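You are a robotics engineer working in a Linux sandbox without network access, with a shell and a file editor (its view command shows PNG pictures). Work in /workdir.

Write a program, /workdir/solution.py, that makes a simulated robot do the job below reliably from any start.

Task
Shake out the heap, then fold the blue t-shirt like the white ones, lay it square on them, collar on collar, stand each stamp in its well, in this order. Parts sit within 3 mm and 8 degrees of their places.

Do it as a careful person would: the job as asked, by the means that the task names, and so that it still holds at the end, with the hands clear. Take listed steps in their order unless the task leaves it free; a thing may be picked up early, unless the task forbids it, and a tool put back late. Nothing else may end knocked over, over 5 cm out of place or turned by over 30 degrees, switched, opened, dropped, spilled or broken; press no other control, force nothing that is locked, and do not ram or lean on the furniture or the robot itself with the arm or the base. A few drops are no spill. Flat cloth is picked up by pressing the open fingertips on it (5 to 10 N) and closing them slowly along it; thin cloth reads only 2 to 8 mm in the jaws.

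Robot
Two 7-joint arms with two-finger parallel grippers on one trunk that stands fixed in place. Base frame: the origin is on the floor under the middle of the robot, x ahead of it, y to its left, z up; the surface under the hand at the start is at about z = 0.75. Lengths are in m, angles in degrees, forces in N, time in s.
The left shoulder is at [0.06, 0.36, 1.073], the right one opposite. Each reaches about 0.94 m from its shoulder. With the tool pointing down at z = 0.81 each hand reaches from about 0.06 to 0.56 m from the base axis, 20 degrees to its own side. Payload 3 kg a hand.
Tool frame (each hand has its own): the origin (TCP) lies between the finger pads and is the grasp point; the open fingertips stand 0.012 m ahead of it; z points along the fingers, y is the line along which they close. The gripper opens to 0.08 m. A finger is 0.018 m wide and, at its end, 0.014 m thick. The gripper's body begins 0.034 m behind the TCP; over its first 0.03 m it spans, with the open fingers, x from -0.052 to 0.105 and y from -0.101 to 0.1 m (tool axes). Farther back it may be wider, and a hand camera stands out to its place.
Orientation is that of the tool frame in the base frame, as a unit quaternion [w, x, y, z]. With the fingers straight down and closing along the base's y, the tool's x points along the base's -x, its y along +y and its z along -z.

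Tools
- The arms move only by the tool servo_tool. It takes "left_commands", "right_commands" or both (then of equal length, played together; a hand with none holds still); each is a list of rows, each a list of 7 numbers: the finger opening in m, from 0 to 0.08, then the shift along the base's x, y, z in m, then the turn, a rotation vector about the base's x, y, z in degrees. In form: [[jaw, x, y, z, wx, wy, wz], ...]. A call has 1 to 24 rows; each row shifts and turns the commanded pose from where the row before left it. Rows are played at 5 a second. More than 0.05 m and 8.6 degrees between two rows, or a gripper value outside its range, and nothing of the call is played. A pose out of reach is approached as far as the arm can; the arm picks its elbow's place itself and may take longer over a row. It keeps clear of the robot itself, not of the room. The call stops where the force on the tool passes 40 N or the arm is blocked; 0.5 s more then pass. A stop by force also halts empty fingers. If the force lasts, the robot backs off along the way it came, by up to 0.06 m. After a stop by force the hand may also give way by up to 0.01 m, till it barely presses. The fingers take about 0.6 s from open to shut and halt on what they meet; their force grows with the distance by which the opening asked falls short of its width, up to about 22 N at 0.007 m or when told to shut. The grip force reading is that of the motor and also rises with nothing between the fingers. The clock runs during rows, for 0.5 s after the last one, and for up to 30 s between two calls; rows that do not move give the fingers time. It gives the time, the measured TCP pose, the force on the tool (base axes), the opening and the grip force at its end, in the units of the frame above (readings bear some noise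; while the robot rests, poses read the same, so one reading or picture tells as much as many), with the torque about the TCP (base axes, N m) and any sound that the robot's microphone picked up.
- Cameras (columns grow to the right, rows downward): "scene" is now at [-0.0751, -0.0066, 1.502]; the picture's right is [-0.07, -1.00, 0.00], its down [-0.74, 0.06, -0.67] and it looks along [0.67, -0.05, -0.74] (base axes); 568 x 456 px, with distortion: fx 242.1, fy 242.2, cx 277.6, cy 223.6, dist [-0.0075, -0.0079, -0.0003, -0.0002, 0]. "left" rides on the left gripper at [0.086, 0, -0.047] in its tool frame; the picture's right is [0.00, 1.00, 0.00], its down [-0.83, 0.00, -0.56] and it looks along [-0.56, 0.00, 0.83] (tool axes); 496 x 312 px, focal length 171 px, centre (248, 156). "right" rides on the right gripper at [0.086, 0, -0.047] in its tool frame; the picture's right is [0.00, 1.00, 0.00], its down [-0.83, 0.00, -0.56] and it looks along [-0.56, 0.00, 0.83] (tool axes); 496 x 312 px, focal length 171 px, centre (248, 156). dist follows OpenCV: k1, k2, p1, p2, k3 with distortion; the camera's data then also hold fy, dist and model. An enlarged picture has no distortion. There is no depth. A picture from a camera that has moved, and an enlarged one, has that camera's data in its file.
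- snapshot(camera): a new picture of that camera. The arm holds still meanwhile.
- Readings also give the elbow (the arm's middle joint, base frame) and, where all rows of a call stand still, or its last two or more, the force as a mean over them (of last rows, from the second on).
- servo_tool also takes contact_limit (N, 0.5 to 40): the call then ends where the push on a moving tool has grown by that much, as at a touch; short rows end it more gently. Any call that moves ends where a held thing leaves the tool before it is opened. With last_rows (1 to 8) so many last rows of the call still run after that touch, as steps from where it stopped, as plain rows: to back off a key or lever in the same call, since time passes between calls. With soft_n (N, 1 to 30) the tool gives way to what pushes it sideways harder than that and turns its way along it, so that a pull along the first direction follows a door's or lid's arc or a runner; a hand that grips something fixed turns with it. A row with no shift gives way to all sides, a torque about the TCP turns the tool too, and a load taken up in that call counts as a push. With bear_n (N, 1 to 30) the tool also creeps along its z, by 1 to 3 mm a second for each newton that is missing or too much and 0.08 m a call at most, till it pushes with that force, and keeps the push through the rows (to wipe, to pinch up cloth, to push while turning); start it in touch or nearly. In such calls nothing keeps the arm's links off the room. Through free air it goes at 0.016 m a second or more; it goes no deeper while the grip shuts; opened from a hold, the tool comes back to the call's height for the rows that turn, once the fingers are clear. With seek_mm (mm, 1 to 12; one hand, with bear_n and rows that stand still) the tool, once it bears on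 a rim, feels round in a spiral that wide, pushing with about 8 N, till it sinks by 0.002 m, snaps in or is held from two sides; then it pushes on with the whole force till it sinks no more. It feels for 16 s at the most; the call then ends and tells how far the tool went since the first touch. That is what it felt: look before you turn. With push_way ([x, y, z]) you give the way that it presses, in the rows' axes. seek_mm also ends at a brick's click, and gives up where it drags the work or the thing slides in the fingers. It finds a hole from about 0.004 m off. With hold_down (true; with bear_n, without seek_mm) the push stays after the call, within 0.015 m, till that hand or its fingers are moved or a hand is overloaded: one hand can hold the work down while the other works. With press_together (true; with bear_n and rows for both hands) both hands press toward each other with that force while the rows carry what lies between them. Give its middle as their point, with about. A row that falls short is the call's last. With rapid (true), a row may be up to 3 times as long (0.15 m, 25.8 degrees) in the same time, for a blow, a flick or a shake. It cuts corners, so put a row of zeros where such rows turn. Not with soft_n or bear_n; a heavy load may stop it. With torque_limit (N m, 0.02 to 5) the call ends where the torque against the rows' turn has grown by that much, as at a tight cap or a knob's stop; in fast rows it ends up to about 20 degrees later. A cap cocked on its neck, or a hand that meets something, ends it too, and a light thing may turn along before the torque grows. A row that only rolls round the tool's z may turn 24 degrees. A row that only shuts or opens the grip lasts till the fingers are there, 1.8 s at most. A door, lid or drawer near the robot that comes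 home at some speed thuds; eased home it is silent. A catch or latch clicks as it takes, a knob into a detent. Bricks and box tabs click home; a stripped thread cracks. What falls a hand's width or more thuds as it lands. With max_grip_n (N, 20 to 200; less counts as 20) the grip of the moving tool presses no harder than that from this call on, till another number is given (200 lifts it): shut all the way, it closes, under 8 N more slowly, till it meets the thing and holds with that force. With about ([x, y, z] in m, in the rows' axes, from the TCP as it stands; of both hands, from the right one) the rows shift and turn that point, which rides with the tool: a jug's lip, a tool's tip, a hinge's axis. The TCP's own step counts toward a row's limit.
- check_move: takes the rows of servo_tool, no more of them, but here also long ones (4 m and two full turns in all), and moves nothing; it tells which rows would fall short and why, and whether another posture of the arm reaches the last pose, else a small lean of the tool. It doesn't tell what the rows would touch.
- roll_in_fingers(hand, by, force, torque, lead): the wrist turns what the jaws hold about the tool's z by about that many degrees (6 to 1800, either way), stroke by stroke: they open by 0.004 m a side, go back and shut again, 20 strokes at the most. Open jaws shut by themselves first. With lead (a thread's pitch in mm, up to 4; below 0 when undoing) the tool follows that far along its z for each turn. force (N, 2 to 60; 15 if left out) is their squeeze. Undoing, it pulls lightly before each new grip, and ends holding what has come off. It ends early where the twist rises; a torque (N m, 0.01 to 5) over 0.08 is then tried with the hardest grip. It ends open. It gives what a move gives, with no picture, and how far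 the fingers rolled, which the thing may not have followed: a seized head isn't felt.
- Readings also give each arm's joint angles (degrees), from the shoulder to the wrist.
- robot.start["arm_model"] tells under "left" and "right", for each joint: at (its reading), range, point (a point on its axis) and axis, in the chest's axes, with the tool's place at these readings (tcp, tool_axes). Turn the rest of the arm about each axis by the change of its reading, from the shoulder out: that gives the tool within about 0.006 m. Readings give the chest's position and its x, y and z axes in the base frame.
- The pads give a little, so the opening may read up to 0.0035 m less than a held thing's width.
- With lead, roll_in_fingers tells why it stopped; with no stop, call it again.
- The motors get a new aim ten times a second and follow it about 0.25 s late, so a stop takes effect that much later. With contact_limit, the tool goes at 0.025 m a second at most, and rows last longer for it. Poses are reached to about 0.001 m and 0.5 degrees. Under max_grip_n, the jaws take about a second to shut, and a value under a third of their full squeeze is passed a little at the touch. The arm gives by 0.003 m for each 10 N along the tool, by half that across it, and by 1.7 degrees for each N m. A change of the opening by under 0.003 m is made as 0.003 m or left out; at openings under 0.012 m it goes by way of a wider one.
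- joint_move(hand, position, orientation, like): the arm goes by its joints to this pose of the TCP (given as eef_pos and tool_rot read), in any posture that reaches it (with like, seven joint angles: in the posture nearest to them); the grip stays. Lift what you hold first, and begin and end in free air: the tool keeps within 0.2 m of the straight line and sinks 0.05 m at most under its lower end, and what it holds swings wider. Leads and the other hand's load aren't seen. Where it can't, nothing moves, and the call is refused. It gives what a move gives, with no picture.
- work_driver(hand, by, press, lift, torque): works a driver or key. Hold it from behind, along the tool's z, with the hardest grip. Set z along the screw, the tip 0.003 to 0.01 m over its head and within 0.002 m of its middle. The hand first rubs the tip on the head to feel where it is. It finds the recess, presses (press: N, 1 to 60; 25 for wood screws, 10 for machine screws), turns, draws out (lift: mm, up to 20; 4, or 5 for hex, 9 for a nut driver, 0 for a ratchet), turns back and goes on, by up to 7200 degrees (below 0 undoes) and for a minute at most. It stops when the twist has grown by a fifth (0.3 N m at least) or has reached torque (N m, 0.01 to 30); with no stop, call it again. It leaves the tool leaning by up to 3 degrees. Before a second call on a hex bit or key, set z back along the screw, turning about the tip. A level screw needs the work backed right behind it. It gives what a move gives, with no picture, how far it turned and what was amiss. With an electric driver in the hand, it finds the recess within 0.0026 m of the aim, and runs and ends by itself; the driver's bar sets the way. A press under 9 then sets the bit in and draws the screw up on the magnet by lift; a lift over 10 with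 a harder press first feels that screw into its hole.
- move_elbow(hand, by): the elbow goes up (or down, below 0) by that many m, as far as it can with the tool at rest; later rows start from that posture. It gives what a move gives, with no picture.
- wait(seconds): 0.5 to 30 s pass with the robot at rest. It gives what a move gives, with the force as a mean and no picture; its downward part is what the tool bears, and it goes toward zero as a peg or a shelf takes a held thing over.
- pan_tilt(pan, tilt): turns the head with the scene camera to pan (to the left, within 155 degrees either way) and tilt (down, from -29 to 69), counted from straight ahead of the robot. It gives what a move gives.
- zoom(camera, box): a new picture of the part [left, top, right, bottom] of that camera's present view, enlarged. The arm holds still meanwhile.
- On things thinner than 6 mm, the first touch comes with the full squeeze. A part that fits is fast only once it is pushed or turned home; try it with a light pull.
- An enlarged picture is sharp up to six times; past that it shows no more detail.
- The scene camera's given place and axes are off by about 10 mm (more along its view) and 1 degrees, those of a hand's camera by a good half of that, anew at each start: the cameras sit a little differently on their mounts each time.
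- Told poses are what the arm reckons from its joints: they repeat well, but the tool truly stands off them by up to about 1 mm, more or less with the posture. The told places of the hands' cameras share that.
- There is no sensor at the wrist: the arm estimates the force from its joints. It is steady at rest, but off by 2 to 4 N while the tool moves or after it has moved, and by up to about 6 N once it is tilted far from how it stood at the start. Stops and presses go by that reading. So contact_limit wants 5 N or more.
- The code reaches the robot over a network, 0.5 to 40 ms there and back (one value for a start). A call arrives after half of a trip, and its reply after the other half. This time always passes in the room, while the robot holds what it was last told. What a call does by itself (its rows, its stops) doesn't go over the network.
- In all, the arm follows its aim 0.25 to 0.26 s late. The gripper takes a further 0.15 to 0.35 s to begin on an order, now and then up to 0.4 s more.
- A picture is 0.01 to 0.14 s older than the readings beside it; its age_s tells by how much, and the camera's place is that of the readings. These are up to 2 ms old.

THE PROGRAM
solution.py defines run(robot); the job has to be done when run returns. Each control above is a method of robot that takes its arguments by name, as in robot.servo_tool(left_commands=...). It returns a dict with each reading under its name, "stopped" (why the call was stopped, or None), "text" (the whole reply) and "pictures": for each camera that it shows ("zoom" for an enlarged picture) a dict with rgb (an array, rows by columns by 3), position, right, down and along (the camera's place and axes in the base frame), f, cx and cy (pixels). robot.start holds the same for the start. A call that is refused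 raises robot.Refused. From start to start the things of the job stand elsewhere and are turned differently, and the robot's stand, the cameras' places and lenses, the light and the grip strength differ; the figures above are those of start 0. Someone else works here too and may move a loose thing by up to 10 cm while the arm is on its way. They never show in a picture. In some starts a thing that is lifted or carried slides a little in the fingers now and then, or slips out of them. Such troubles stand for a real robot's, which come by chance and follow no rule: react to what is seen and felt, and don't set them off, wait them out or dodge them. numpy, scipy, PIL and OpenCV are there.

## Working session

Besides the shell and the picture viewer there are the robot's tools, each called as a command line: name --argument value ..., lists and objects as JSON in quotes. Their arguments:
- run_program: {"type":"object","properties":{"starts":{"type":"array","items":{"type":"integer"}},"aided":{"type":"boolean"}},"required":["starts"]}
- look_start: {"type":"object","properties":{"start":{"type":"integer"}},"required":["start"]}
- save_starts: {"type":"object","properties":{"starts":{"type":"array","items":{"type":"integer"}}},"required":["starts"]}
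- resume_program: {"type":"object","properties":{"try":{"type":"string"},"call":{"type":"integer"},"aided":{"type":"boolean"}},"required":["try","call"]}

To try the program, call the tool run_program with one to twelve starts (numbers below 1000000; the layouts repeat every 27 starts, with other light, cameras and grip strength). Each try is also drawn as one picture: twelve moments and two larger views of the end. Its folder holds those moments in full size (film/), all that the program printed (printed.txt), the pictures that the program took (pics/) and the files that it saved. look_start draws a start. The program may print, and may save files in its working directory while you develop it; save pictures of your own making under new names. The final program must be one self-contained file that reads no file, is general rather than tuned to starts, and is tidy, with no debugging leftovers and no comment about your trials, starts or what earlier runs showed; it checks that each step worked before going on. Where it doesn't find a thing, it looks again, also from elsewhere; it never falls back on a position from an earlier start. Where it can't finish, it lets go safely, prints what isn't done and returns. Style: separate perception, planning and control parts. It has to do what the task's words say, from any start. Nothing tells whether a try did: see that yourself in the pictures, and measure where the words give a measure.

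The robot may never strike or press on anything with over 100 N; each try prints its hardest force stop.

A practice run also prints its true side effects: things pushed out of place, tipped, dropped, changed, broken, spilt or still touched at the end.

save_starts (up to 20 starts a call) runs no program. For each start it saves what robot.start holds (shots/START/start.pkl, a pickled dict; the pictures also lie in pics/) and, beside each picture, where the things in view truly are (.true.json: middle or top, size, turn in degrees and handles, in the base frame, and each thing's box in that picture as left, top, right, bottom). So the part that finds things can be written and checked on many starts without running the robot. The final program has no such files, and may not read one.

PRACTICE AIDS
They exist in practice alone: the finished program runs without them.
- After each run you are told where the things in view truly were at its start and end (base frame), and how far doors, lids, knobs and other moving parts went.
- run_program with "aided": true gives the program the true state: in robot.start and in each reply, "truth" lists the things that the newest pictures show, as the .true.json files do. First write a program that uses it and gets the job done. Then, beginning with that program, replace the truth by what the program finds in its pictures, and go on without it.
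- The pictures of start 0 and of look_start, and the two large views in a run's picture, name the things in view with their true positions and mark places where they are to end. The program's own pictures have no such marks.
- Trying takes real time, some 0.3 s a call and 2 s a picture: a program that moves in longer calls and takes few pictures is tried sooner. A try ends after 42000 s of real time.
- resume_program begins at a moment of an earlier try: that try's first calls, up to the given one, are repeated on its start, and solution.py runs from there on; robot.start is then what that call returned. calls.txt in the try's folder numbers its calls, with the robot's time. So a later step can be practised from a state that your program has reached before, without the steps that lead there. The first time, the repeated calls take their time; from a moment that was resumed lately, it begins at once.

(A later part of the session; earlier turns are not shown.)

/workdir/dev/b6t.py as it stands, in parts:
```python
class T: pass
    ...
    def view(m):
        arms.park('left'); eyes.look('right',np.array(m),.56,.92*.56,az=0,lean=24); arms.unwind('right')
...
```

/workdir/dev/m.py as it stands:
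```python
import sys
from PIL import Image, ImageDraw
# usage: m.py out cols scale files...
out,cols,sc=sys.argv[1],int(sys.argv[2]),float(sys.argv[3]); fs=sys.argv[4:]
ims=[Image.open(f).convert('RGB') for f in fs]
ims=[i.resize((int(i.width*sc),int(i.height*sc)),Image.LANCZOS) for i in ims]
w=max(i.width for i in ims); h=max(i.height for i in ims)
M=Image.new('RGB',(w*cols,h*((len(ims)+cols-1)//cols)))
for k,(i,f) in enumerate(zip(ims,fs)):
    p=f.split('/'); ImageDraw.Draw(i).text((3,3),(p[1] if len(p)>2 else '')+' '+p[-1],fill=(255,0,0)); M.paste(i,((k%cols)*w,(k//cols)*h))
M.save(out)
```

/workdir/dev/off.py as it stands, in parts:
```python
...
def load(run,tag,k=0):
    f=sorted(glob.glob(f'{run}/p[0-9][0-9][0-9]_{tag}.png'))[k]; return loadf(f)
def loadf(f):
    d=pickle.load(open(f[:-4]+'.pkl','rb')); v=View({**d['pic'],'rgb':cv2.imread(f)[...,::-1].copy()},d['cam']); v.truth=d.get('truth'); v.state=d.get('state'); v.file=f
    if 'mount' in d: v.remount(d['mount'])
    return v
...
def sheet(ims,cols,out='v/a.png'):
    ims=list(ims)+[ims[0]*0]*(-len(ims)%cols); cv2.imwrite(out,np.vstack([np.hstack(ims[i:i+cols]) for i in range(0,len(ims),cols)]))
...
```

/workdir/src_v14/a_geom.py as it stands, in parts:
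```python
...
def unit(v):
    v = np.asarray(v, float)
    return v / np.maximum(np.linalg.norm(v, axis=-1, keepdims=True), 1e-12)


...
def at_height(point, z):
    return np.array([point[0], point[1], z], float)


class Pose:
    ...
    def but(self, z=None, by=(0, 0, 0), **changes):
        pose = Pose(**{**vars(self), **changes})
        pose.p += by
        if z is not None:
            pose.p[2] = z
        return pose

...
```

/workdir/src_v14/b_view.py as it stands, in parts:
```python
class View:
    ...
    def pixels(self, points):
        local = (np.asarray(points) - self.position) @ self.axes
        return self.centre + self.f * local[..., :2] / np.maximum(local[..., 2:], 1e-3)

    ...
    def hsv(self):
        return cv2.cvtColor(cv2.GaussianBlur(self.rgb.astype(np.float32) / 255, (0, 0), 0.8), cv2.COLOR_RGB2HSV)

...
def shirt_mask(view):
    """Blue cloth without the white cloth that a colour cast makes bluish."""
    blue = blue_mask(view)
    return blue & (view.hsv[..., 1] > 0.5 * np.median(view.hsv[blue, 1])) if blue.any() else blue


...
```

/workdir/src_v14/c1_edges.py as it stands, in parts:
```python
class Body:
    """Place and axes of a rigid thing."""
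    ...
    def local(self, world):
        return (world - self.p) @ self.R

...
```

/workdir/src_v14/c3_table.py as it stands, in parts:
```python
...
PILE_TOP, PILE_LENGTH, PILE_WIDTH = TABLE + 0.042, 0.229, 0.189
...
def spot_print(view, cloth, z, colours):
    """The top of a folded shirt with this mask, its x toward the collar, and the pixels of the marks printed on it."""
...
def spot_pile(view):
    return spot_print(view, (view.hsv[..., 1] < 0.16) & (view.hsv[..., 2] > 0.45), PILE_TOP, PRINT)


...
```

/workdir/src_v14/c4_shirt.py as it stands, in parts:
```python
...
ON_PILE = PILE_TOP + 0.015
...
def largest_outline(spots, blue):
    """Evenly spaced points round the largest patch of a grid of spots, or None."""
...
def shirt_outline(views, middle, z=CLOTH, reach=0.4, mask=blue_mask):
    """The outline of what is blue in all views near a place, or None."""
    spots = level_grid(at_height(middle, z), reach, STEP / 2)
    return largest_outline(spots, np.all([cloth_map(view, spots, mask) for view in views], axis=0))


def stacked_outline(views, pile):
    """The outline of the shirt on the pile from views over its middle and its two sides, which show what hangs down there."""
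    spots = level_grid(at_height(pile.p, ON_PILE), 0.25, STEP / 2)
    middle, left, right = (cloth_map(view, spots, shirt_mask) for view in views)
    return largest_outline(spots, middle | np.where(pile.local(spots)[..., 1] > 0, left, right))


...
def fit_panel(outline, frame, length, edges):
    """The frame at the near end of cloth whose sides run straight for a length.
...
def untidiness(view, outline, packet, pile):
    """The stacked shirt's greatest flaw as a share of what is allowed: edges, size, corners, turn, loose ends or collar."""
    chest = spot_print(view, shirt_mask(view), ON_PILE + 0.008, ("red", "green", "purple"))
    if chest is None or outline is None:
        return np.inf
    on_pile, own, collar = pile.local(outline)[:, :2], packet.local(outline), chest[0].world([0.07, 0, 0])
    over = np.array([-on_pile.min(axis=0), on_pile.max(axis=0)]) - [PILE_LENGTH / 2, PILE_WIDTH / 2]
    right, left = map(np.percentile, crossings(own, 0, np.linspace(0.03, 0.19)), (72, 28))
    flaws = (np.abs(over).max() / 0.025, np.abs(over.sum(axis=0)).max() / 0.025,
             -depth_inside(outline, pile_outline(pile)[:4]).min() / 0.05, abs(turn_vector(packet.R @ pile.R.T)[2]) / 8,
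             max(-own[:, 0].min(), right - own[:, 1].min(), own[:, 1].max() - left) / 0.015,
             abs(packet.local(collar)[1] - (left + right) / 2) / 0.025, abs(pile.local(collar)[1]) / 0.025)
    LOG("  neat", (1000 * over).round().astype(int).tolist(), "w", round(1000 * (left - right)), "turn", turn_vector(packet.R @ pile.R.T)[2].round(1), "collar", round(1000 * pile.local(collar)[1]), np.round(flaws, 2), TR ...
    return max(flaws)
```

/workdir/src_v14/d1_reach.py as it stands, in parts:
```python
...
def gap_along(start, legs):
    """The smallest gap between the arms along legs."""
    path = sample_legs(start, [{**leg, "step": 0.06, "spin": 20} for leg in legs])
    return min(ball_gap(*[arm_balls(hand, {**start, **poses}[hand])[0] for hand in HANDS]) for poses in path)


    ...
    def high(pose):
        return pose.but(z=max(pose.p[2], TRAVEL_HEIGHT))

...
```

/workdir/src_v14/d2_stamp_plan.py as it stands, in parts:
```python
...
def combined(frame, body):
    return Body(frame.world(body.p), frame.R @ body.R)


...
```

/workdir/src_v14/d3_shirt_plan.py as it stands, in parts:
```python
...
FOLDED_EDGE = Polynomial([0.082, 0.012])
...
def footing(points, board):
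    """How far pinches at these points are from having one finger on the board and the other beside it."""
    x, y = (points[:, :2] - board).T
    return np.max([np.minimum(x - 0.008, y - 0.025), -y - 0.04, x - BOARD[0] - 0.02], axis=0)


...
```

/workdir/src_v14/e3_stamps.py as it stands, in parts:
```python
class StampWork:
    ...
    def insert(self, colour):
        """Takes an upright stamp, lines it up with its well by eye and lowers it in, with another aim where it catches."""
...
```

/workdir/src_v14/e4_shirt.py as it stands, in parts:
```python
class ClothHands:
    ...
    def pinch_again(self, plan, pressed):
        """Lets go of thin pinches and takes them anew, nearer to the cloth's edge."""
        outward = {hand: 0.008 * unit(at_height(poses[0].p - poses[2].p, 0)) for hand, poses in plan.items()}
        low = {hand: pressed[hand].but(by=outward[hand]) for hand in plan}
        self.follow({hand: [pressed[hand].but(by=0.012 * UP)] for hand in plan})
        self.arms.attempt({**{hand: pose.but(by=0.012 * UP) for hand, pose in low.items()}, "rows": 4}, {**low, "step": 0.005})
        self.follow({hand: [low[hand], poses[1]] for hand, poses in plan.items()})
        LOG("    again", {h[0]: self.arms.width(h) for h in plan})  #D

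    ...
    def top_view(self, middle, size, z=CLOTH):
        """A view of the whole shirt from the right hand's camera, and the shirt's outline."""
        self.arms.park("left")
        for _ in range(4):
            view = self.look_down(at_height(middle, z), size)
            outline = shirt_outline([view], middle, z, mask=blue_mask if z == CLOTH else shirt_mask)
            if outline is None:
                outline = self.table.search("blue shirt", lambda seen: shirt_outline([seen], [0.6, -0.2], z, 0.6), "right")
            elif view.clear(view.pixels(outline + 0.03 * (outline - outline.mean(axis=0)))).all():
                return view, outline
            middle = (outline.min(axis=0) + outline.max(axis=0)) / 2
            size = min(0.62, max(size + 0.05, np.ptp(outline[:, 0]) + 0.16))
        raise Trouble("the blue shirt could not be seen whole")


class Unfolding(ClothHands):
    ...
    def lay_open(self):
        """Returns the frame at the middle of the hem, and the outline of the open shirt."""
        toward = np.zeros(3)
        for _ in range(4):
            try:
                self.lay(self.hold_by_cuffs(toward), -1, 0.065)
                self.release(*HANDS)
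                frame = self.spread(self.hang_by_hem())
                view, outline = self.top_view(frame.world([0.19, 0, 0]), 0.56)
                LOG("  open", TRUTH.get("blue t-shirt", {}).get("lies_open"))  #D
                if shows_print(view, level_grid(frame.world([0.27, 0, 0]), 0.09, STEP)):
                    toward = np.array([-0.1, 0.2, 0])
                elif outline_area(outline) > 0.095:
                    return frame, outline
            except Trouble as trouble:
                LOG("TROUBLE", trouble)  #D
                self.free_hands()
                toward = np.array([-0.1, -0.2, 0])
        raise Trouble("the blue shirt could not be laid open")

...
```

View /workdir/v/a.png

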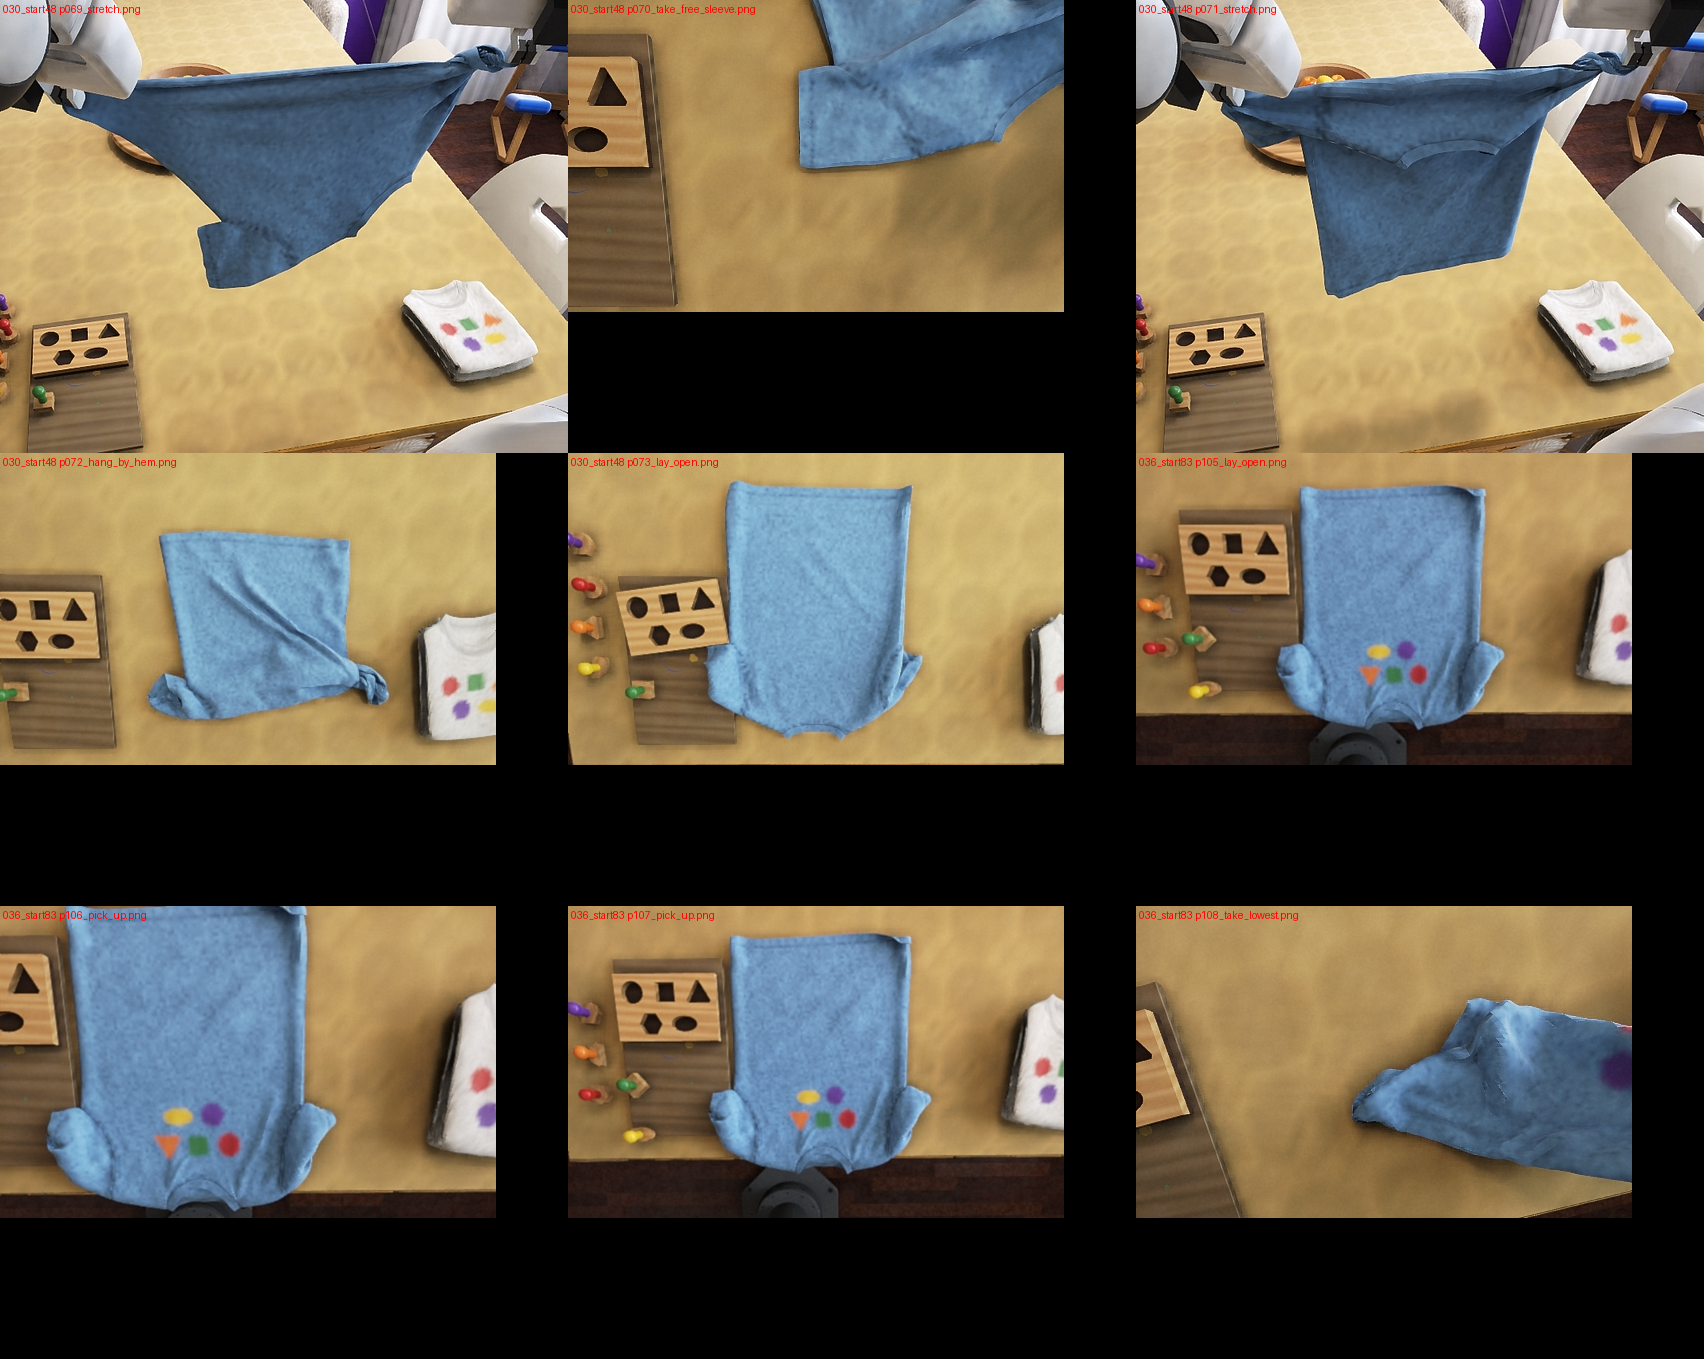

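```bash
cd /workdir && awk -F/ '$1>=320 && $1<=1190' runs/036_start83/log.txt | grep "tip\|stretch\|match\|square\|TROUBLE\|open\|pinched" | sed -e 's/\/[0-9]* */ /' -e 's/corner /c/g' | cut -c1-70 | paste -sd'|' | sed -e 's/  */ /g' | fold -w 4000 | head -3; python dev/m.py v/a.png 6 0.5 $(ls runs/036_start83/p0[5-9]*_stretch.png runs/036_start83/p10[0-4]*_stretch.png)
```

```text
329 tip right [ 0.672 -0.656 0.795] 158 c1 at 52|343 pinched {'r': 0.0}|352 tip right [ 0.67 -0.651 0.795] 135 c1 at 48|362 pinched {'r': 0.0019}|377 tip left [ 0.65 -0.177 0.75 ] -88 c0 at 5|387 pinched {'l': 0.0046}|398 tip right [ 0.623 -0.231 0.75 ] 141 c2 at 89|408 pinched {'r': 0.0032}|416 stretch 0.454 ['c0 at 3', 'c2 at 29']|416 match [0.76 0.59]|423 tip left [ 0.581 -0.132 0.75 ] -31 c1 at 20|429 pinched {'l': 0.0025}|436 stretch 0.402 ['c1 at 24', 'c2 at 106']|436 match [0.51 0.56]|448 tip right [ 0.708 -0.224 0.75 ] 125 c3 at 23|459 pinched {'r': 0.0034}|468 stretch 0.488 ['c1 at 25', 'c3 at 20']|468 square 104 0.64|468 match [0.86 0.67]|478 tip right [ 0.52 -0.121 0.75 ] -36 c2 at 17|487 pinched {'r': 0.0021}|497 tip left [ 0.62 -0.103 0.75 ] -121 c0 at 25|507 pinched {'l': 0.0025}|516 stretch 0.509 ['c0 at 30', 'c2 at 9']|516 match [0.66 0.67]|523 tip right [ 0.641 -0.276 0.75 ] 13 c1 at 91|529 pinched {'r': 0.0025}|538 stretch 0.409 ['c0 at 24', 'c2 at 44']|538 match [0.44 0.35]|553 tip left [ 0.72 -0.236 0.75 ] -153 c1 at 76|557 !! 0 3 0.004 None left hand out of reach, approached as far as the|563 pinched {'l': 0.0}|580 tip left [ 0.675 -0.214 0.75 ] -149 c1 at 37|592 pinched {'l': 0.0039}|602 stretch 0.48 ['c1 at 34', 'c3 at 145']|602 match [0.4 0.25]|615 tip right [ 0.616 -0.256 0.75 ] 99 c3 at 109|625 pinched {'r': 0.006}|634 stretch 0.452 ['c1 at 33', 'c3 at 89']|634 match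 [0.49 0.68]|641 tip right [ 0.641 -0.186 0.75 ] -17 c2 at 78|649 pinched {'r': 0.0025}|649 TROUBLE the shirt could not be taken by its cuffs|672 tip right [ 0.515 -0.243 0.75 ] 61 c1 at 46|678 pinched {'r': 0.004}|687 tip left [ 0.612 -0.278 0.75 ] -130 c3 at 50|693 pinched {'l': 0.0018}|702 stretch 0.363 ['c3 at 86', 'c1 at 40']|702 match [0.68 0.61]|712 tip right [ 0.717 -0.22 0.75 ] 128 c1 at 8|718 pinched {'r': 0.0036}|727 stretch 0.48 ['c3 at 110', 'c1 at 10']|727 square 78 0.51|727 match [0.56 0.59]|743 tip left [ 0.642 -0.145 0.75 ] -130 c3 at 84|753 pinched {'l': 0.0036}|762 stretch 0.453 ['c3 at 75', 'c1 at 10']|762 square 80 0.51|762 match [0.6 0.52]|775 tip right [ 0.6 -0.235 0.75 ] 116 c1 at 47|780 pinched {'r': 0.0027}|789 stretch 0.462 ['c3 at 69', 'c1 at 27']|789 square 82 0.47|789 match [0.45 0.68]|797 tip right [ 0.585 -0.285 0.75 ] 14 c0 at 37|803 pinched {'r': 0.0029}|810 stretch 0.381 ['c2 at 54', 'c0 at 31']|810 square 75 0.78|810 match [0.59 0.98]|825 tip left [ 0.65 -0.164 0.75 ] -107 c2 at 66|832 pinched {'l': 0.0051}|841 stretch 0.464 ['c2 at 54', 'c0 at 35']|841 match [0.46 0.52]|852 tip right [ 0.588 -0.239 0.75 ] 120 c0 at 30|858 pinched {'r': 0.0012}|870 tip right [ 0.57 -0.228 0.75 ] 105 c0 at 33|879 pinched {'r': 0.0036}|889 stretch 0.467 ['c2 at 52', 'c0 at 29']|889 match [0.43 0.58]|902 tip left [ 0.66 -0.197 0.75 ] -126 c2 at 50|912 pinched {'l': 0.0034}|912 TROUBLE the shirt could not be taken by its cuffs|930 tip right [ 0.541 -0.253 0.75 ] 38 c0 at 40|941 pinched {'r': 0.0054}|949 tip left [ 0.541 -0.292 0.75 ] -104 c2 at 8|956 pinched {'l': 0.0032}|964 stretch 0.372 ['c2 at 3', 'c3 at 62']|964 match [0.81 0.49]|975 tip right [ 0.707 -0.218 0.75 ] 129 c3 at 9|986 pinched {'r': 0.003}|994 stretch 0.472 ['c2 at 2', 'c3 at 5']|994 square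 118 0.92|1020 pinched {'l': 0.0029, 'r': 0.0072}|1034 open 0.92|1037 tip right [0.466 0.028 0.75 ] -50 c2 at 47|1048 pinched {'r': 0.004}|1059 tip left [ 0.601 -0.153 0.75 ] -110 c0 at 23|1069 pinched {'l': 0.0053}|1077 stretch 0.462 ['c0 at 10', 'c2 at 32']|1077 match [0.64 0.59]|1084 tip left [ 0.623 -0.142 0.75 ] -43 c3 at 13|1094 pinched {'l': 0.0033}|1102 stretch 0.405 ['c3 at 7', 'c2 at 26']|1102 square 82 0.85|1122 pinched {'l': 0.0039, 'r': 0.004}|1139 open 0.89|1152 pinched {'l': 0.0032, 'r': 0.006}|1172 pinched {'r': 0.0078}|1190 pinched {'r': 0.0053}
```

View /workdir/v/a.png

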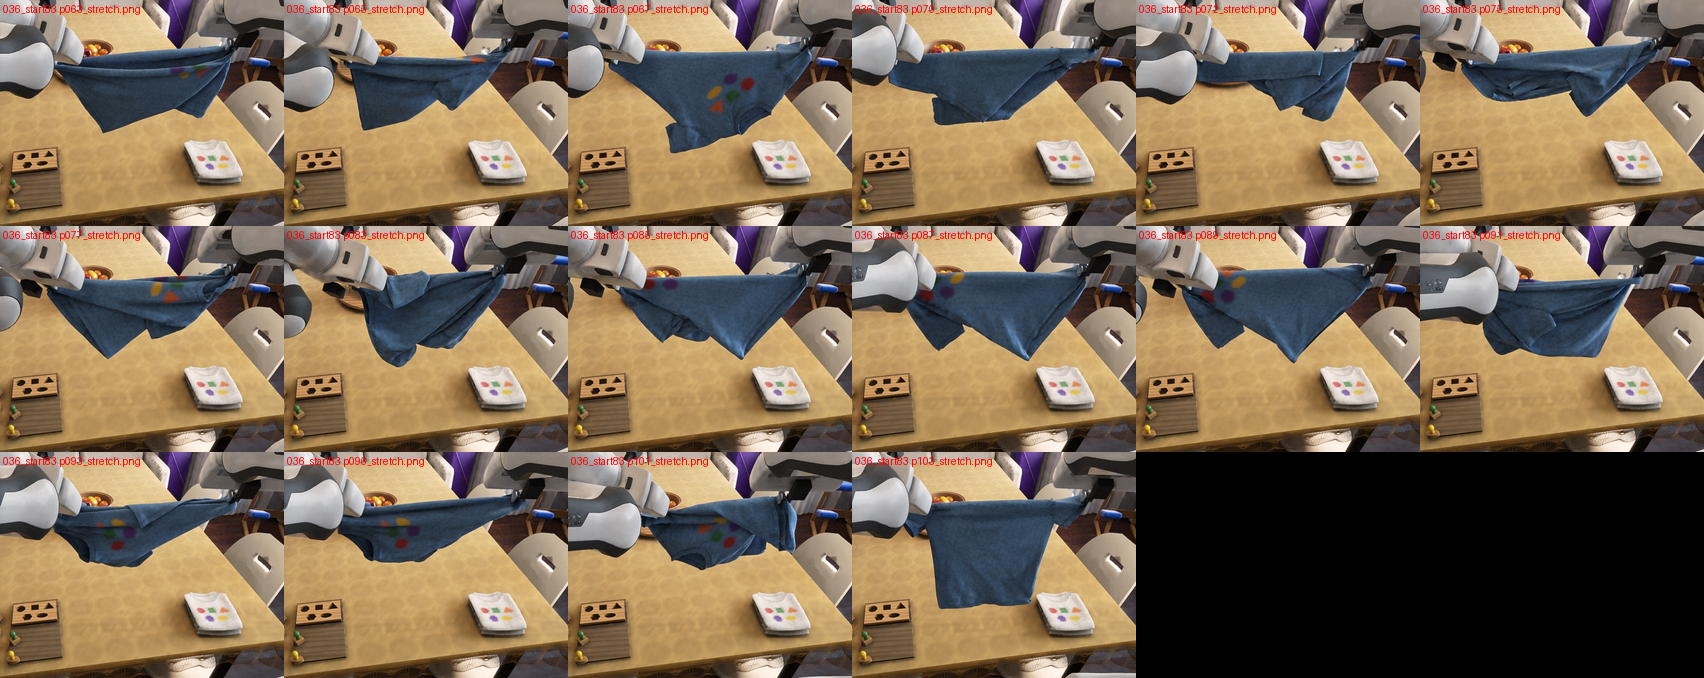

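```bash
cd /workdir && sed -n '/^def sample_legs/,$p' src/d1_reach.py; grep -A24 "^298/2003" runs/036_start86/log.txt | grep -v check: | cut -c1-260 | head -12; grep -c "check:" runs/036_start*/log.txt | tr '\n' ' '
```

```text
def sample_legs(start, legs):
    """The hands' poses, row by row, along legs."""
    hands = [hand for hand in HANDS if any(hand in leg for leg in legs)]
    now, path = dict(start), []
    for leg in legs:
        step, count = leg.get("step", 0.048), leg.get("rows", 1)
        spin = leg.get("spin", 8.0 if step <= 0.05 else 15.0)
        for hand in hands:
            a, b = now[hand], leg.get(hand, now[hand])
            angle = np.hypot(b.az - a.az, b.lean - a.lean) + abs(b.roll - a.roll)
            count = int(max(count, np.ceil(np.linalg.norm(b.p - a.p) / step - 1e-6), np.ceil(angle / spin)))
        path += [{hand: now[hand].toward(leg.get(hand, now[hand]), (i + 1) / count) for hand in hands}
                 for i in range(count)]
        now.update(path[-1])
    return path


def gap_along(start, legs):
    """The smallest gap between the arms along legs."""
    path = sample_legs(start, [{**leg, "step": 0.06, "spin": 20} for leg in legs])
    return min(ball_gap(*[arm_balls(hand, {**start, **poses}[hand])[0] for hand in HANDS]) for poses in path)


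def travel_ways(start, goals):
    """Ways up, across and down to the goals, together or in turn; those that keep the arms well apart come first."""
    def high(pose):
        return pose.but(z=max(pose.p[2], TRAVEL_HEIGHT))

    rise = {hand: high(start[hand]) for hand in goals if start[hand].p[2] < TRAVEL_HEIGHT - 0.015}
    across = {hand: high(goal) for hand, goal in goals.items()}
    down = {hand: goal for hand, goal in goals.items() if goal.p[2] < TRAVEL_HEIGHT}
    ways = [[across]]
    if len(goals) == 2:
        ways += [[{hand: across[hand]} for hand in order] for order in permutations(HANDS)]
        ways.sort(key=lambda way: -min(0.09, round(gap_along({**start, **rise}, way), 3)))
    return [[{**leg, "step": 0.035 if leg is down else 0.09} for leg in [rise, *way, down] if leg] for way in ways]


def travel_legs(start, goals):
    return travel_ways(start, goals)[0]


def parking_pose(hand, present):
    """A pose out of the way of the other arm and of the scene camera, far enough out that the upper arm leans forward."""
    if hand == "left":
        return Pose([0.63, 0.66, 1.08], np.clip(present.az, 5, 200))
    return Pose([0.67, -0.6, 1.06], np.clip(present.az, -200, -20))
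298/2003   side -1 [ 0.864 -0.041  0.755] 179 [84. 86. 86. 84. 82. 80. 78.] 0
298/2008     plan 12.9 ('l', -30, [28, 28, 28], 0) ('r', -285, [46, 46, 46], 2)
right hand would fall short: row 3
310/2028    !! 9 23 0.01 None right hand out of reach, approached as far as the arm can: row 10 (row 10: the arm is stretched; short by 0.007 m and 3.0 degrees) left joints allow a l [0.751, 0.311, 0.956] w=0.032 F=[0.9, 1.3, 0.2] q=[-30, 31, 37, 105, -25, 37,
311/2029    !! 0 13 0.048 None right hand out of reach, approached as far as the arm can: row 1 (row 1: the arm is stretched; short by 0.035 m and 17.0 degrees) left joints allow a  l [0.763, 0.272, 0.946] w=0.032 F=[-1.6, 1.2, 1.6] q=[-26, 34, 36, 102, -28, 3
311/2029 TROUBLE a hand could not follow its path
313/2031  holding [] l [0.763, 0.273, 0.946] w=0.0403 F=[-0.2, 0.4, 2.0] q=[-26, 34, 36, 102, -28, 35, -173] | r [0.766, -0.329, 0.95] w=0.0396 F=[0.7, 0.4, 0.8] q=[8, 70, -18, 23, 11, 112, -14]
322/2043   tip right [ 0.85  -0.106  0.75 ] 133 corner 1 at 44
326/2068     press {'r': ([0.8496, -0.1053, 0.7685], 5.4)}
327/2103     pinched {'r': 0.004}
327/2103  holding ['right'] l [0.63, 0.661, 1.08] w=0.0799 F=[0.1, -0.3, 1.1] q=[-57, 19, 34, 95, -11, 69, -196] | r [0.849, -0.106, 0.824] w=0.004 F=[-0.2, 1.7, 2.4] q=[17, 64, 1, 58, 3, 42, -192]
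337/2275   tip left [ 0.611 -0.034  0.75 ] -97 corner 3 at 14
runs/036_start81/log.txt:0 runs/036_start82/log.txt:0 runs/036_start83/log.txt:0 runs/036_start84/log.txt:0 runs/036_start86/log.txt:13 runs/036_start88/log.txt:0 runs/036_start89/log.txt:0 runs/036_start90/log.txt:0 runs/036_start91/log.txt:0 runs/036_start92/log.txt:0 runs/036_start94/log.txt:0 runs/036_start95/log.txt:0 
```

```bash
cd /workdir && cat > dev/t2.py <<'EOF'
exec(open('dev/off.py').read())
ims=[]
for f in ('runs/036_start86/p092_inspect.png','runs/036_start90/p079_inspect.png'):
    v=loadf(f); m=shirt_mask(v); inside=ndimage.binary_fill_holes(ndimage.binary_opening(m))
    ims+=[v.rgb[...,::-1],np.uint8(np.dstack([m,inside,inside&(v.hsv[...,1]>0.22)])*255)]
sheet(ims,2)
EOF
python dev/t2.py
```

```text
(no output)
```

View /workdir/v/a.png

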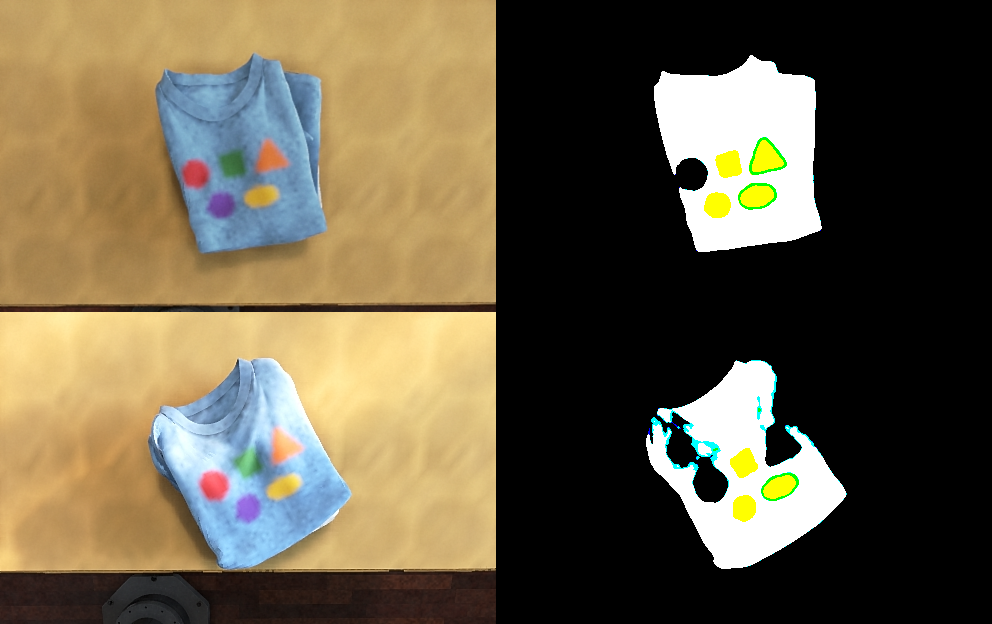

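```bash
cd /workdir && cat > dev/t.py <<'EOF'
import sys; sys.path.insert(0,'dev'); from ed import *
f='src/c4_shirt.py'
rep(f,'''    chest = spot_print(view, shirt_mask(view), ON_PILE + 0.008, ("red", "green", "purple"))
    if chest is None or outline is None:
        return np.inf
''','''    cloth = cv2.fillConvexPoly(np.zeros(view.rgb.shape[:2], np.uint8), cv2.convexHull(np.int32(view.pixels(outline))), 1)
    chest = spot_print(view, cloth, ON_PILE + 0.008, ("red", "green", "purple"))
    if chest is None:
        return np.inf
''')
f='src/d1_reach.py'
rep(f,'''    """Ways up, across and down to the goals, together or in turn; those that keep the arms well apart come first."""''',
'''    """Ways up, across and down to the goals, together or in turn; those that keep the arms well apart come first,
    those on which the hands turn before they set out come last."""''')
rep(f,'''        ways.sort(key=lambda way: -min(0.09, round(gap_along({**start, **rise}, way), 3)))
''','''        ways.sort(key=lambda way: -min(0.09, round(gap_along({**start, **rise}, way), 3)))
        turned = {hand: high(start[hand]).but(az=goal.az, lean=0, roll=0) for hand, goal in goals.items()}
        ways += [[turned, *way] for way in ways]
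''')
f='src/e4_shirt.py'
rep(f,'''        """Lets go of thin pinches and takes them anew, nearer to the cloth's edge."""
        outward = {hand: 0.008 * unit(at_height(poses[0].p - poses[2].p, 0)) for hand, poses in plan.items()}
        low = {hand: pressed[hand].but(by=outward[hand]) for hand in plan}
''','''        """Lets go of thin pinches and takes them anew, nearer to the cloth's edge as far as the board leaves room."""
        low = {}
        for hand, poses in plan.items():
            room = np.clip(footing(poses[0].p[None], self.table.board)[0] + 0.005, 0, 0.008)
            low[hand] = pressed[hand].but(by=room * unit(at_height(poses[0].p - poses[2].p, 0)))
''')
rep(f,'''        toward = np.zeros(3)
        for _ in range(4):''','''        toward = np.zeros(3)
        for _ in range(7):''')
EOF
python dev/t.py; cat > dev/neat3.py <<'EOF'
exec(open('dev/off.py').read())
TRUTH={}
for run in sys.argv[1:]:
    fs=sorted(glob.glob(run+'/p[0-9][0-9][0-9]_*.png'))
    for i,f in enumerate(fs):
        if f.endswith('_stack.png') and fs[i-1].endswith('_inspect.png'):
            V=[loadf(g) for g in fs[i-1:i+2]]; j=max(n for n in range(i) if fs[n].endswith('find_pile.png')); pile=spot_pile(loadf(fs[j]))[0]
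            o=shirt_outline(V[:1],pile.p,ON_PILE,mask=shirt_mask); pk=fit_panel(o,combined(pile,Body([-PILE_LENGTH/2,0,0],np.eye(3))),0.17,{1:FOLDED_EDGE,-1:FOLDED_EDGE})
            print(run[-2:],f[-14:-10],end=''); untidiness(V[0],stacked_outline(V,pile),pk,pile)
EOF
python dev/neat3.py runs/036_start*
```

```text
81 p062  neat [[3, 4], [-3, -4]] w 170 turn -4.2 collar -8 [0.18 0.03 0.61 0.53 0.27 0.12 0.31] None
82 p060  neat [[8, 12], [-10, -1]] w 183 turn -2.6 collar -6 [0.48 0.44 0.62 0.32 0.72 0.03 0.25] None
83 p052  neat [[-6, -2], [-7, 8]] w 183 turn 1.8 collar -22 [0.33 0.5  0.6  0.23 0.43 1.08 0.88] None
83 p125  neat [[1, 3], [0, 3]] w 190 turn -1.6 collar 10 [0.12 0.23 0.46 0.2  0.25 0.45 0.39] None
84 p057  neat [[-2, 0], [-1, 6]] w 183 turn -0.3 collar 1 [0.23 0.24 0.45 0.03 0.46 0.05 0.03] None
86 p093  neat [[-1, 2], [-4, 1]] w 169 turn -0.6 collar 22 [0.17 0.23 0.72 0.07 0.8  0.88 0.87] None
86 p113  neat [[0, -10], [-4, 5]] w 171 turn 1.3 collar 15 [0.4  0.22 0.7  0.16 0.39 0.29 0.6 ] None
88 p054  neat [[4, 6], [-5, -9]] w 170 turn -1.2 collar -11 [0.38 0.13 0.59 0.15 0.82 0.26 0.43] None
89 p054  neat [[-2, -4], [-6, 4]] w 178 turn 1.1 collar 8 [0.22 0.31 0.53 0.14 0.38 0.11 0.3 ] None
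90 p058  neat [[-1, 2], [-7, 9]] w 184 turn 5.5 collar -27 [0.36 0.43 0.6  0.69 1.15 1.6  1.09] None
90 p080  neat [[-3, 3], [-4, 7]] w 167 turn 8.1 collar 0 [0.28 0.4  0.57 1.01 0.78 0.71 0.01] None
90 p112  neat [[-6, 8], [-5, 0]] w 185 turn -0.6 collar -6 [0.34 0.44 0.6  0.08 0.45 0.07 0.23] None
91 p059  neat [[-5, -6], [-1, 0]] w 168 turn 1.1 collar 8 [0.22 0.23 0.6  0.14 0.64 0.1  0.34] None
92 p054  neat [[1, -2], [-6, -3]] w 180 turn 0.5 collar -1 [0.23 0.2  0.49 0.06 0.12 0.04 0.02] None
94 p054  neat [[-1, -8], [-11, -4]] w 161 turn 0.2 collar -5 [0.43 0.49 0.65 0.02 0.64 0.21 0.18] None
95 p060  neat [[-4, 5], [-5, 10]] w 190 turn 1.0 collar -8 [0.41 0.62 0.53 0.12 0.57 0.48 0.31] None
```

```bash
cd /workdir && cat > dev/t.py <<'EOF'
import sys; sys.path.insert(0,'dev'); from ed import *
f='src/c4_shirt.py'
rep(f,'''    return largest_outline(spots, middle | np.where(pile.local(spots)[..., 1] > 0, left, right))
''','''    cloth = np.uint8(middle | np.where(pile.local(spots)[..., 1] > 0, left, right))
    return largest_outline(spots, cv2.morphologyEx(cloth, cv2.MORPH_CLOSE, cv2.getStructuringElement(cv2.MORPH_ELLIPSE, (31, 31))))
''')
rep(f,'''    cloth = cv2.fillConvexPoly(''','''    if outline is None:
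        return np.inf
    packet = fit_panel(outline, packet, 0.17, {1: FOLDED_EDGE, -1: FOLDED_EDGE})
    cloth = cv2.fillConvexPoly(''')
EOF
python dev/t.py; python dev/neat3.py runs/036_start*
```

```text
81 p062  neat [[3, 4], [-2, -4]] w 169 turn -3.4 collar -8 [0.18 0.03 0.61 0.43 0.36 0.06 0.31] None
82 p060  neat [[8, 12], [-10, -1]] w 183 turn -2.6 collar -6 [0.48 0.44 0.62 0.33 0.72 0.03 0.25] None
83 p052  neat [[-6, -2], [-6, 8]] w 183 turn 1.3 collar -22 [0.33 0.49 0.6  0.16 0.5  1.04 0.88] None
83 p125  neat [[1, 3], [0, 3]] w 190 turn -1.2 collar 10 [0.11 0.23 0.46 0.15 0.21 0.42 0.39] None
84 p057  neat [[-1, 0], [-1, 6]] w 183 turn 0.2 collar 1 [0.23 0.24 0.45 0.03 0.39 0.08 0.03] None
86 p093  neat [[-1, 2], [-4, 1]] w 169 turn -0.7 collar 22 [0.17 0.22 0.72 0.08 0.79 0.88 0.87] None
86 p113  neat [[0, -10], [-4, 5]] w 171 turn 2.2 collar 15 [0.4  0.22 0.69 0.28 0.44 0.21 0.6 ] None
88 p054  neat [[4, 6], [-5, -9]] w 170 turn -3.0 collar -11 [0.38 0.13 0.58 0.38 0.62 0.1  0.43] None
89 p054  neat [[-2, -4], [-5, 4]] w 178 turn 1.1 collar 8 [0.21 0.3  0.53 0.14 0.38 0.11 0.3 ] None
90 p058  neat [[-1, 2], [-7, 9]] w 184 turn 5.8 collar -27 [0.37 0.44 0.6  0.72 1.17 1.61 1.09] None
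90 p080  neat [[-3, 3], [-4, 7]] w 167 turn 8.3 collar 0 [0.28 0.41 0.57 1.04 0.79 0.72 0.01] None
90 p112  neat [[-6, 8], [-5, 0]] w 186 turn -0.5 collar -6 [0.34 0.44 0.6  0.07 0.45 0.08 0.23] None
91 p059  neat [[-5, -6], [-1, 0]] w 168 turn 0.9 collar 8 [0.22 0.23 0.6  0.11 0.61 0.13 0.34] None
92 p054  neat [[1, -2], [-6, -3]] w 181 turn 0.5 collar -1 [0.23 0.2  0.49 0.06 0.11 0.04 0.02] None
94 p054  neat [[-1, -8], [-11, -4]] w 162 turn 0.6 collar -5 [0.44 0.49 0.65 0.07 0.6  0.23 0.18] None
95 p060  neat [[-4, 5], [-5, 10]] w 191 turn 1.9 collar -8 [0.41 0.63 0.53 0.23 0.64 0.55 0.31] None
```

```bash
cd /workdir && cat > dev/t.py <<'EOF'
import sys; sys.path.insert(0,'dev'); from ed import *
f='src/c4_shirt.py'
rep(f,'''    cloth = np.uint8(middle | np.where(pile.local(spots)[..., 1] > 0, left, right))
    return largest_outline(spots, cv2.morphologyEx(cloth, cv2.MORPH_CLOSE, cv2.getStructuringElement(cv2.MORPH_ELLIPSE, (31, 31))))
''','''    return largest_outline(spots, middle | np.where(pile.local(spots)[..., 1] > 0, left, right))
''')
rep(f,'''    packet = fit_panel(outline, packet, 0.17, {1: FOLDED_EDGE, -1: FOLDED_EDGE})
    cloth = cv2''','''    cloth = cv2''')
EOF
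python dev/t.py; cat > dev/t2.py <<'EOF'
exec(open('dev/off.py').read())
for run in sorted(glob.glob('runs/02[789]_start*')+glob.glob('runs/03[06]_start*')):
    last={}; out=[]; pf=''
    for f in sorted(glob.glob(run+'/p*.pkl')):
        d=pickle.load(open(f,'rb')); tag=os.path.basename(f)[5:-4]
        for n,t in d['truth'].items():
            if n=='blue t-shirt' and tag not in('search','measure_mount','survey','pick_up','inspect_stamp'): last.pop(n,None); continue
            c=np.array(t['centre'])
            if n in last and 0.02<np.linalg.norm(c-last[n][0])<0.115 and abs(c[2]-last[n][0][2])<0.002 and not(n.startswith('folded') and (tag in('find_pile','inspect','pick_up') or pf in('stack','inspect'))) and not (n.endswith('stamp') and c[2]<0.777):
                out.append(f"{os.path.basename(f)[:-4]}:{n[:9]} {((c-last[n][0])*1000).round().astype(int)[:2].tolist()}")
            last[n]=(c,tag)
        pf=tag
    if out: print(run[5:],'; '.join(out)[:230])
EOF
python dev/t2.py | head -40
```

```text
027_start35 p031_take:triangula [9, 52]
027_start37 p011_measure_mount:hexagonal [4, 65]
027_start38 p027_take:triangula [31, 53]
027_start40 p035_take:triangula [42, -44]
028_start202 p011_measure_mount:hexagonal [-59, 8]
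028_start207 p013_measure_mount:hexagonal [0, 30]
029_start216 p035_take:triangula [31, 50]
029_start220 p035_take:hexagonal [-46, 39]; p036_inspect_stamp:hexagonal [-17, 15]
030_start39 p012_measure_mount:hexagonal [-13, 43]
036_start81 p035_take:triangula [36, -53]
```

```bash
cd /workdir && cp -r src src_v15 && python dev/final.py && cat > dev/unused.py <<'EOF'
import ast,re,collections
s=open('solution.py').read(); t=ast.parse(s)
loads=collections.Counter([n.id for n in ast.walk(t) if isinstance(n,ast.Name) and isinstance(n.ctx,ast.Load)]+[n.attr for n in ast.walk(t) if isinstance(n,ast.Attribute) and isinstance(n.ctx,ast.Load)])
for n in ast.walk(t):
    if isinstance(n,(ast.FunctionDef,ast.ClassDef)) and not loads[n.name] and not n.name.startswith('__'): print('unused def',n.name)
    if isinstance(n,(ast.Import,ast.ImportFrom)):
        for a in n.names:
            if not loads[a.asname or a.name]: print('unused import',a.name)
    if isinstance(n,ast.FunctionDef):
        L={m.id for m in ast.walk(n) if isinstance(m,ast.Name) and isinstance(m.ctx,ast.Load)}
        S={m.id for m in ast.walk(n) if isinstance(m,ast.Name) and isinstance(m.ctx,ast.Store)}|{a.arg for a in n.args.args}|{m.name for m in ast.walk(n) if isinstance(m,ast.ExceptHandler) and m.name}
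        if u:=S-L-{'_','self'}: print('unused local',n.name,u)
    if isinstance(n,ast.Attribute) and isinstance(n.ctx,ast.Store) and not loads[n.attr]: print('unused attr',n.attr)
for n in t.body:
    if isinstance(n,ast.Assign):
        for m in ast.walk(n):
            if isinstance(m,ast.Name) and isinstance(m.ctx,ast.Store) and not loads[m.id]: print('unused const',m.id)
print([l for l in s.split('\n') if '#' in l]); print([i+1 for i,l in enumerate(s.split('\n')) if len(l)>140])
EOF
python dev/unused.py; cat src/e3_stamps.py | grep -v "#D$"
```

```text
2203 lines; longest 143
unused local stamp_edges {'sole'}
['# -------------------- Geometry --------------------', '# -------------------- Perception --------------------', '# -------------------- Planning --------------------', '# -------------------- Control --------------------']
[1259, 1261, 1406]
class StampWork:
    """Stands stamps aside and in their wells, with the left hand."""

    def __init__(self, table):
        self.table, self.arms, self.eyes = table, table.arms, table.eyes
        self.blocked, self.nudges = set(), 0

    def take(self, colour, goals):
        """Takes a stamp by its knob and carries it over one of the goals.

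        Returns its pose in the hand and the pose that puts it down, or None if it was moved, missed or lost."""
        arms, stamp = self.arms, self.table.stamps[colour]
        obstacles = self.table.obstacles(colour)
        for grasp, put in stamp_moves("left", colour, stamp, goals, obstacles, arms.pose["left"])[:25]:
            over = grasp.but(by=0.04 * (UP if stamp.tilt > 55 else stamp.R[:, 2]))
            carry = carrying_legs(grasp, put, relative(tool_body(grasp), stamp), obstacles)
            if arms.can(*travel_legs(arms.pose, {"left": over}), {"left": grasp}, *carry, {"left": put}):
                break
        else:
            self.blocked ^= {colour}
            raise Trouble(f"the {colour} stamp cannot be reached")
        arms.travel(still=1, left=over)
        view = self.eyes.see("left", stamp.world(HEAD / 2), 0.1)
        seen, share = refit_stamp(colour, [view], stamp, self.table.holder)
        if share < 0.4 or np.linalg.norm(seen.world(HEAD) - stamp.world(HEAD)) > 0.006:
            return None
        arms.attempt({"left": grasp, "step": 0.005}, {"left": grasp}, contact_limit=12)
        if arms.miss({"left": grasp}) > 0.005:
            self.blocked ^= {colour}
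            return None
        self.blocked -= {colour}
        held = relative(arms.tool("left"), stamp)
        arms.run({"left": grasp.but(jaw=0)}, *carry, max_grip_n=STAMP_GRIP)
        return (held, put.but(jaw=0)) if arms.width("left") > 0.008 else None

    def release(self):
        opened = self.arms.pose["left"].but(jaw=KNOB_JAW)
        self.arms.run({"left": opened, "rows": 2}, {"left": opened.but(z=TRAVEL_HEIGHT), "step": 0.03})
        self.arms.lift_elbow("left")

    def in_hand(self, colour, held):
        """The held stamp's pose in the hand as its camera sees it, or None if it is not there."""
        tool = self.arms.tool("left")
        stamp = combined(tool, held)
        view = self.eyes.see("left", stamp.world(HEAD / 3), 0.085)
        for slide in (0, 0.004, 0.008):
            start = Body(stamp.p - slide * UP, stamp.R)
            seen, share = refit_stamp(colour, [view], start, self.table.holder, (0.004, 0.002, 0.001, 0.001))
            if share > 0.55:
                return relative(tool, seen)
        return None

    def stand_aside(self, colour):
        """Stands a stamp upright on bare table, away from where the shirt is folded.

        One that lies where the hand cannot lean to its head is only laid there, to be stood up next time."""
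        table, stamp = self.table, self.table.stamps[colour]
        middle = np.array([table.edge + 0.2, table.board[1] + 0.245])
        views = [self.eyes.look("left", at_height(middle, TABLE), 0.45, 0.34, az=90)]
        others = table.obstacles(colour)
        spots = [middle + [x, y] for y in (0, 0.025) for x in (0, 0.07, -0.07, 0.14, 0.035, -0.035, 0.21, -0.12)]
        spots += [np.array([table.edge + x, table.board[1] + y]) for x in (0.375, 0.41, 0.45) for y in (0.18, 0.12)]
        spots = [spot for spot in spots if is_bare(views, spot, 0.04)
                 and (np.linalg.norm(others[:, :2] - spot, axis=1) - others[:, 3]).min() > 0.04]
        if not spots:
            raise Trouble("there is no free place to stand a stamp")
        lying = stamp.tilt > 55 and (colour in self.blocked or hemmed_in(stamp, others))
        if (taken := self.take(colour, resting_poses(colour, stamp, spots[:2], lying))) is not None:
            held, put = taken
            self.arms.attempt({"left": put, "step": 0.0045}, contact_limit=7)
            stamp = combined(self.arms.tool("left"), held)
            table.stamps[colour] = stamp if lying else Body(at_height(stamp.world(HEAD / 3), TABLE), np.eye(3))
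        self.release()

    def clear_the_way(self):
        """Moves the stamps that the shirt or the hands would brush against."""
        table = self.table
        views = table.overviews([table.edge + 0.16, table.board[1] + 0.09])
        for colour in WELLS:
            with suppress(Trouble):
                table.find_stamp(colour, views)
        for colour in sorted(table.stamps, key=lambda c: table.stamps[c].tilt):
            for _ in range(3):
                if colour not in table.stamps or table.stamps[colour].world(HEAD / 2)[1] > table.board[1] + 0.15:
                    break
                with self.arms.recovering():
                    self.stand_aside(colour)
                with suppress(Trouble):
                    table.find_stamp(colour)

    def insert(self, colour):
        """Takes an upright stamp, lines it up with its well by eye and lowers it in, with another aim where it catches."""
        arms, table = self.arms, self.table
        taken = self.take(colour, well_poses(colour, table.holder))
        held = taken and taken[0]
        for attempt, fit in enumerate([refine_holder] + [refine_holder, fit_holder] * 3):
            held = held and self.in_hand(colour, held)
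            if held is None:
                break
            stamp = combined(arms.tool("left"), held)
            others = [stamp] + [table.stamps[other] for other in table.seated]
            holder, share = fit([self.eyes.see("left", table.holder.p, 0.2)], table.holder, others)
            if share < 0.4:
                break
            goal = max(well_poses(colour, holder, 0.003), key=lambda pose: np.trace(pose.R.T @ stamp.R))
            if attempt > 4:
                self.nudges += 1
                goal.p[:2] += 0.001 * direction(137 * self.nudges)
            arms.settle("left", pose_for(goal, held, arms.pose["left"]))
            if attempt == 0:
                continue
            above = arms.pose["left"]
            arms.attempt({"left": above.but(by=-(0.002 + WELL_DEPTH) * holder.R[:, 2]), "step": 0.0018}, contact_limit=6)
            depth = -holder.local(combined(arms.tool("left"), held).p)[2]
            if depth > WELL_DEPTH - 0.003:
                table.seated.add(colour)
                self.release()
                return
            arms.run({"left": above, "rows": 3})
        if arms.width("left") > 0.008 and arms.pose["left"].jaw == 0:
            self.put_back(colour, held or taken[0])
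        self.release()

    def put_back(self, colour, held):
        put = pose_for(self.table.stamps[colour], held, self.arms.pose["left"])
        put = max((put.but(az=put.az + 360 * k) for k in (-1, 0, 1)), key=lambda pose: wrist_room("left", pose))
        self.arms.travel(left=put.but(by=0.024 * UP))
        self.arms.attempt({"left": put, "step": 0.004}, contact_limit=7)

    def seat_all(self):
        """Works on the stamps till each is seen to stand in its well."""
        table, tries = self.table, dict.fromkeys(WELLS, 0)
        self.arms.park("right")
        table.check_holder()
        while waiting := [colour for colour in WELLS if colour not in table.seated and tries[colour] < 7]:
            colour = min(waiting, key=lambda c: (c not in table.stamps, tries[c], c in table.stamps and table.stamps[c].tilt > 55))
            tries[colour] += 1 if colour in table.stamps else 4
            with self.arms.recovering():
                stamp = table.find_stamp(colour)
                if is_seated(colour, stamp, table.holder):
                    table.seated.add(colour)
                elif stamp.tilt > 55 or colour in self.blocked:
                    self.stand_aside(colour)
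                else:
                    self.insert(colour)
                    table.check_holder()
        if missing := [colour for colour in WELLS if colour not in table.seated]:
            raise Trouble("still outside: " + ", ".join(missing))
```

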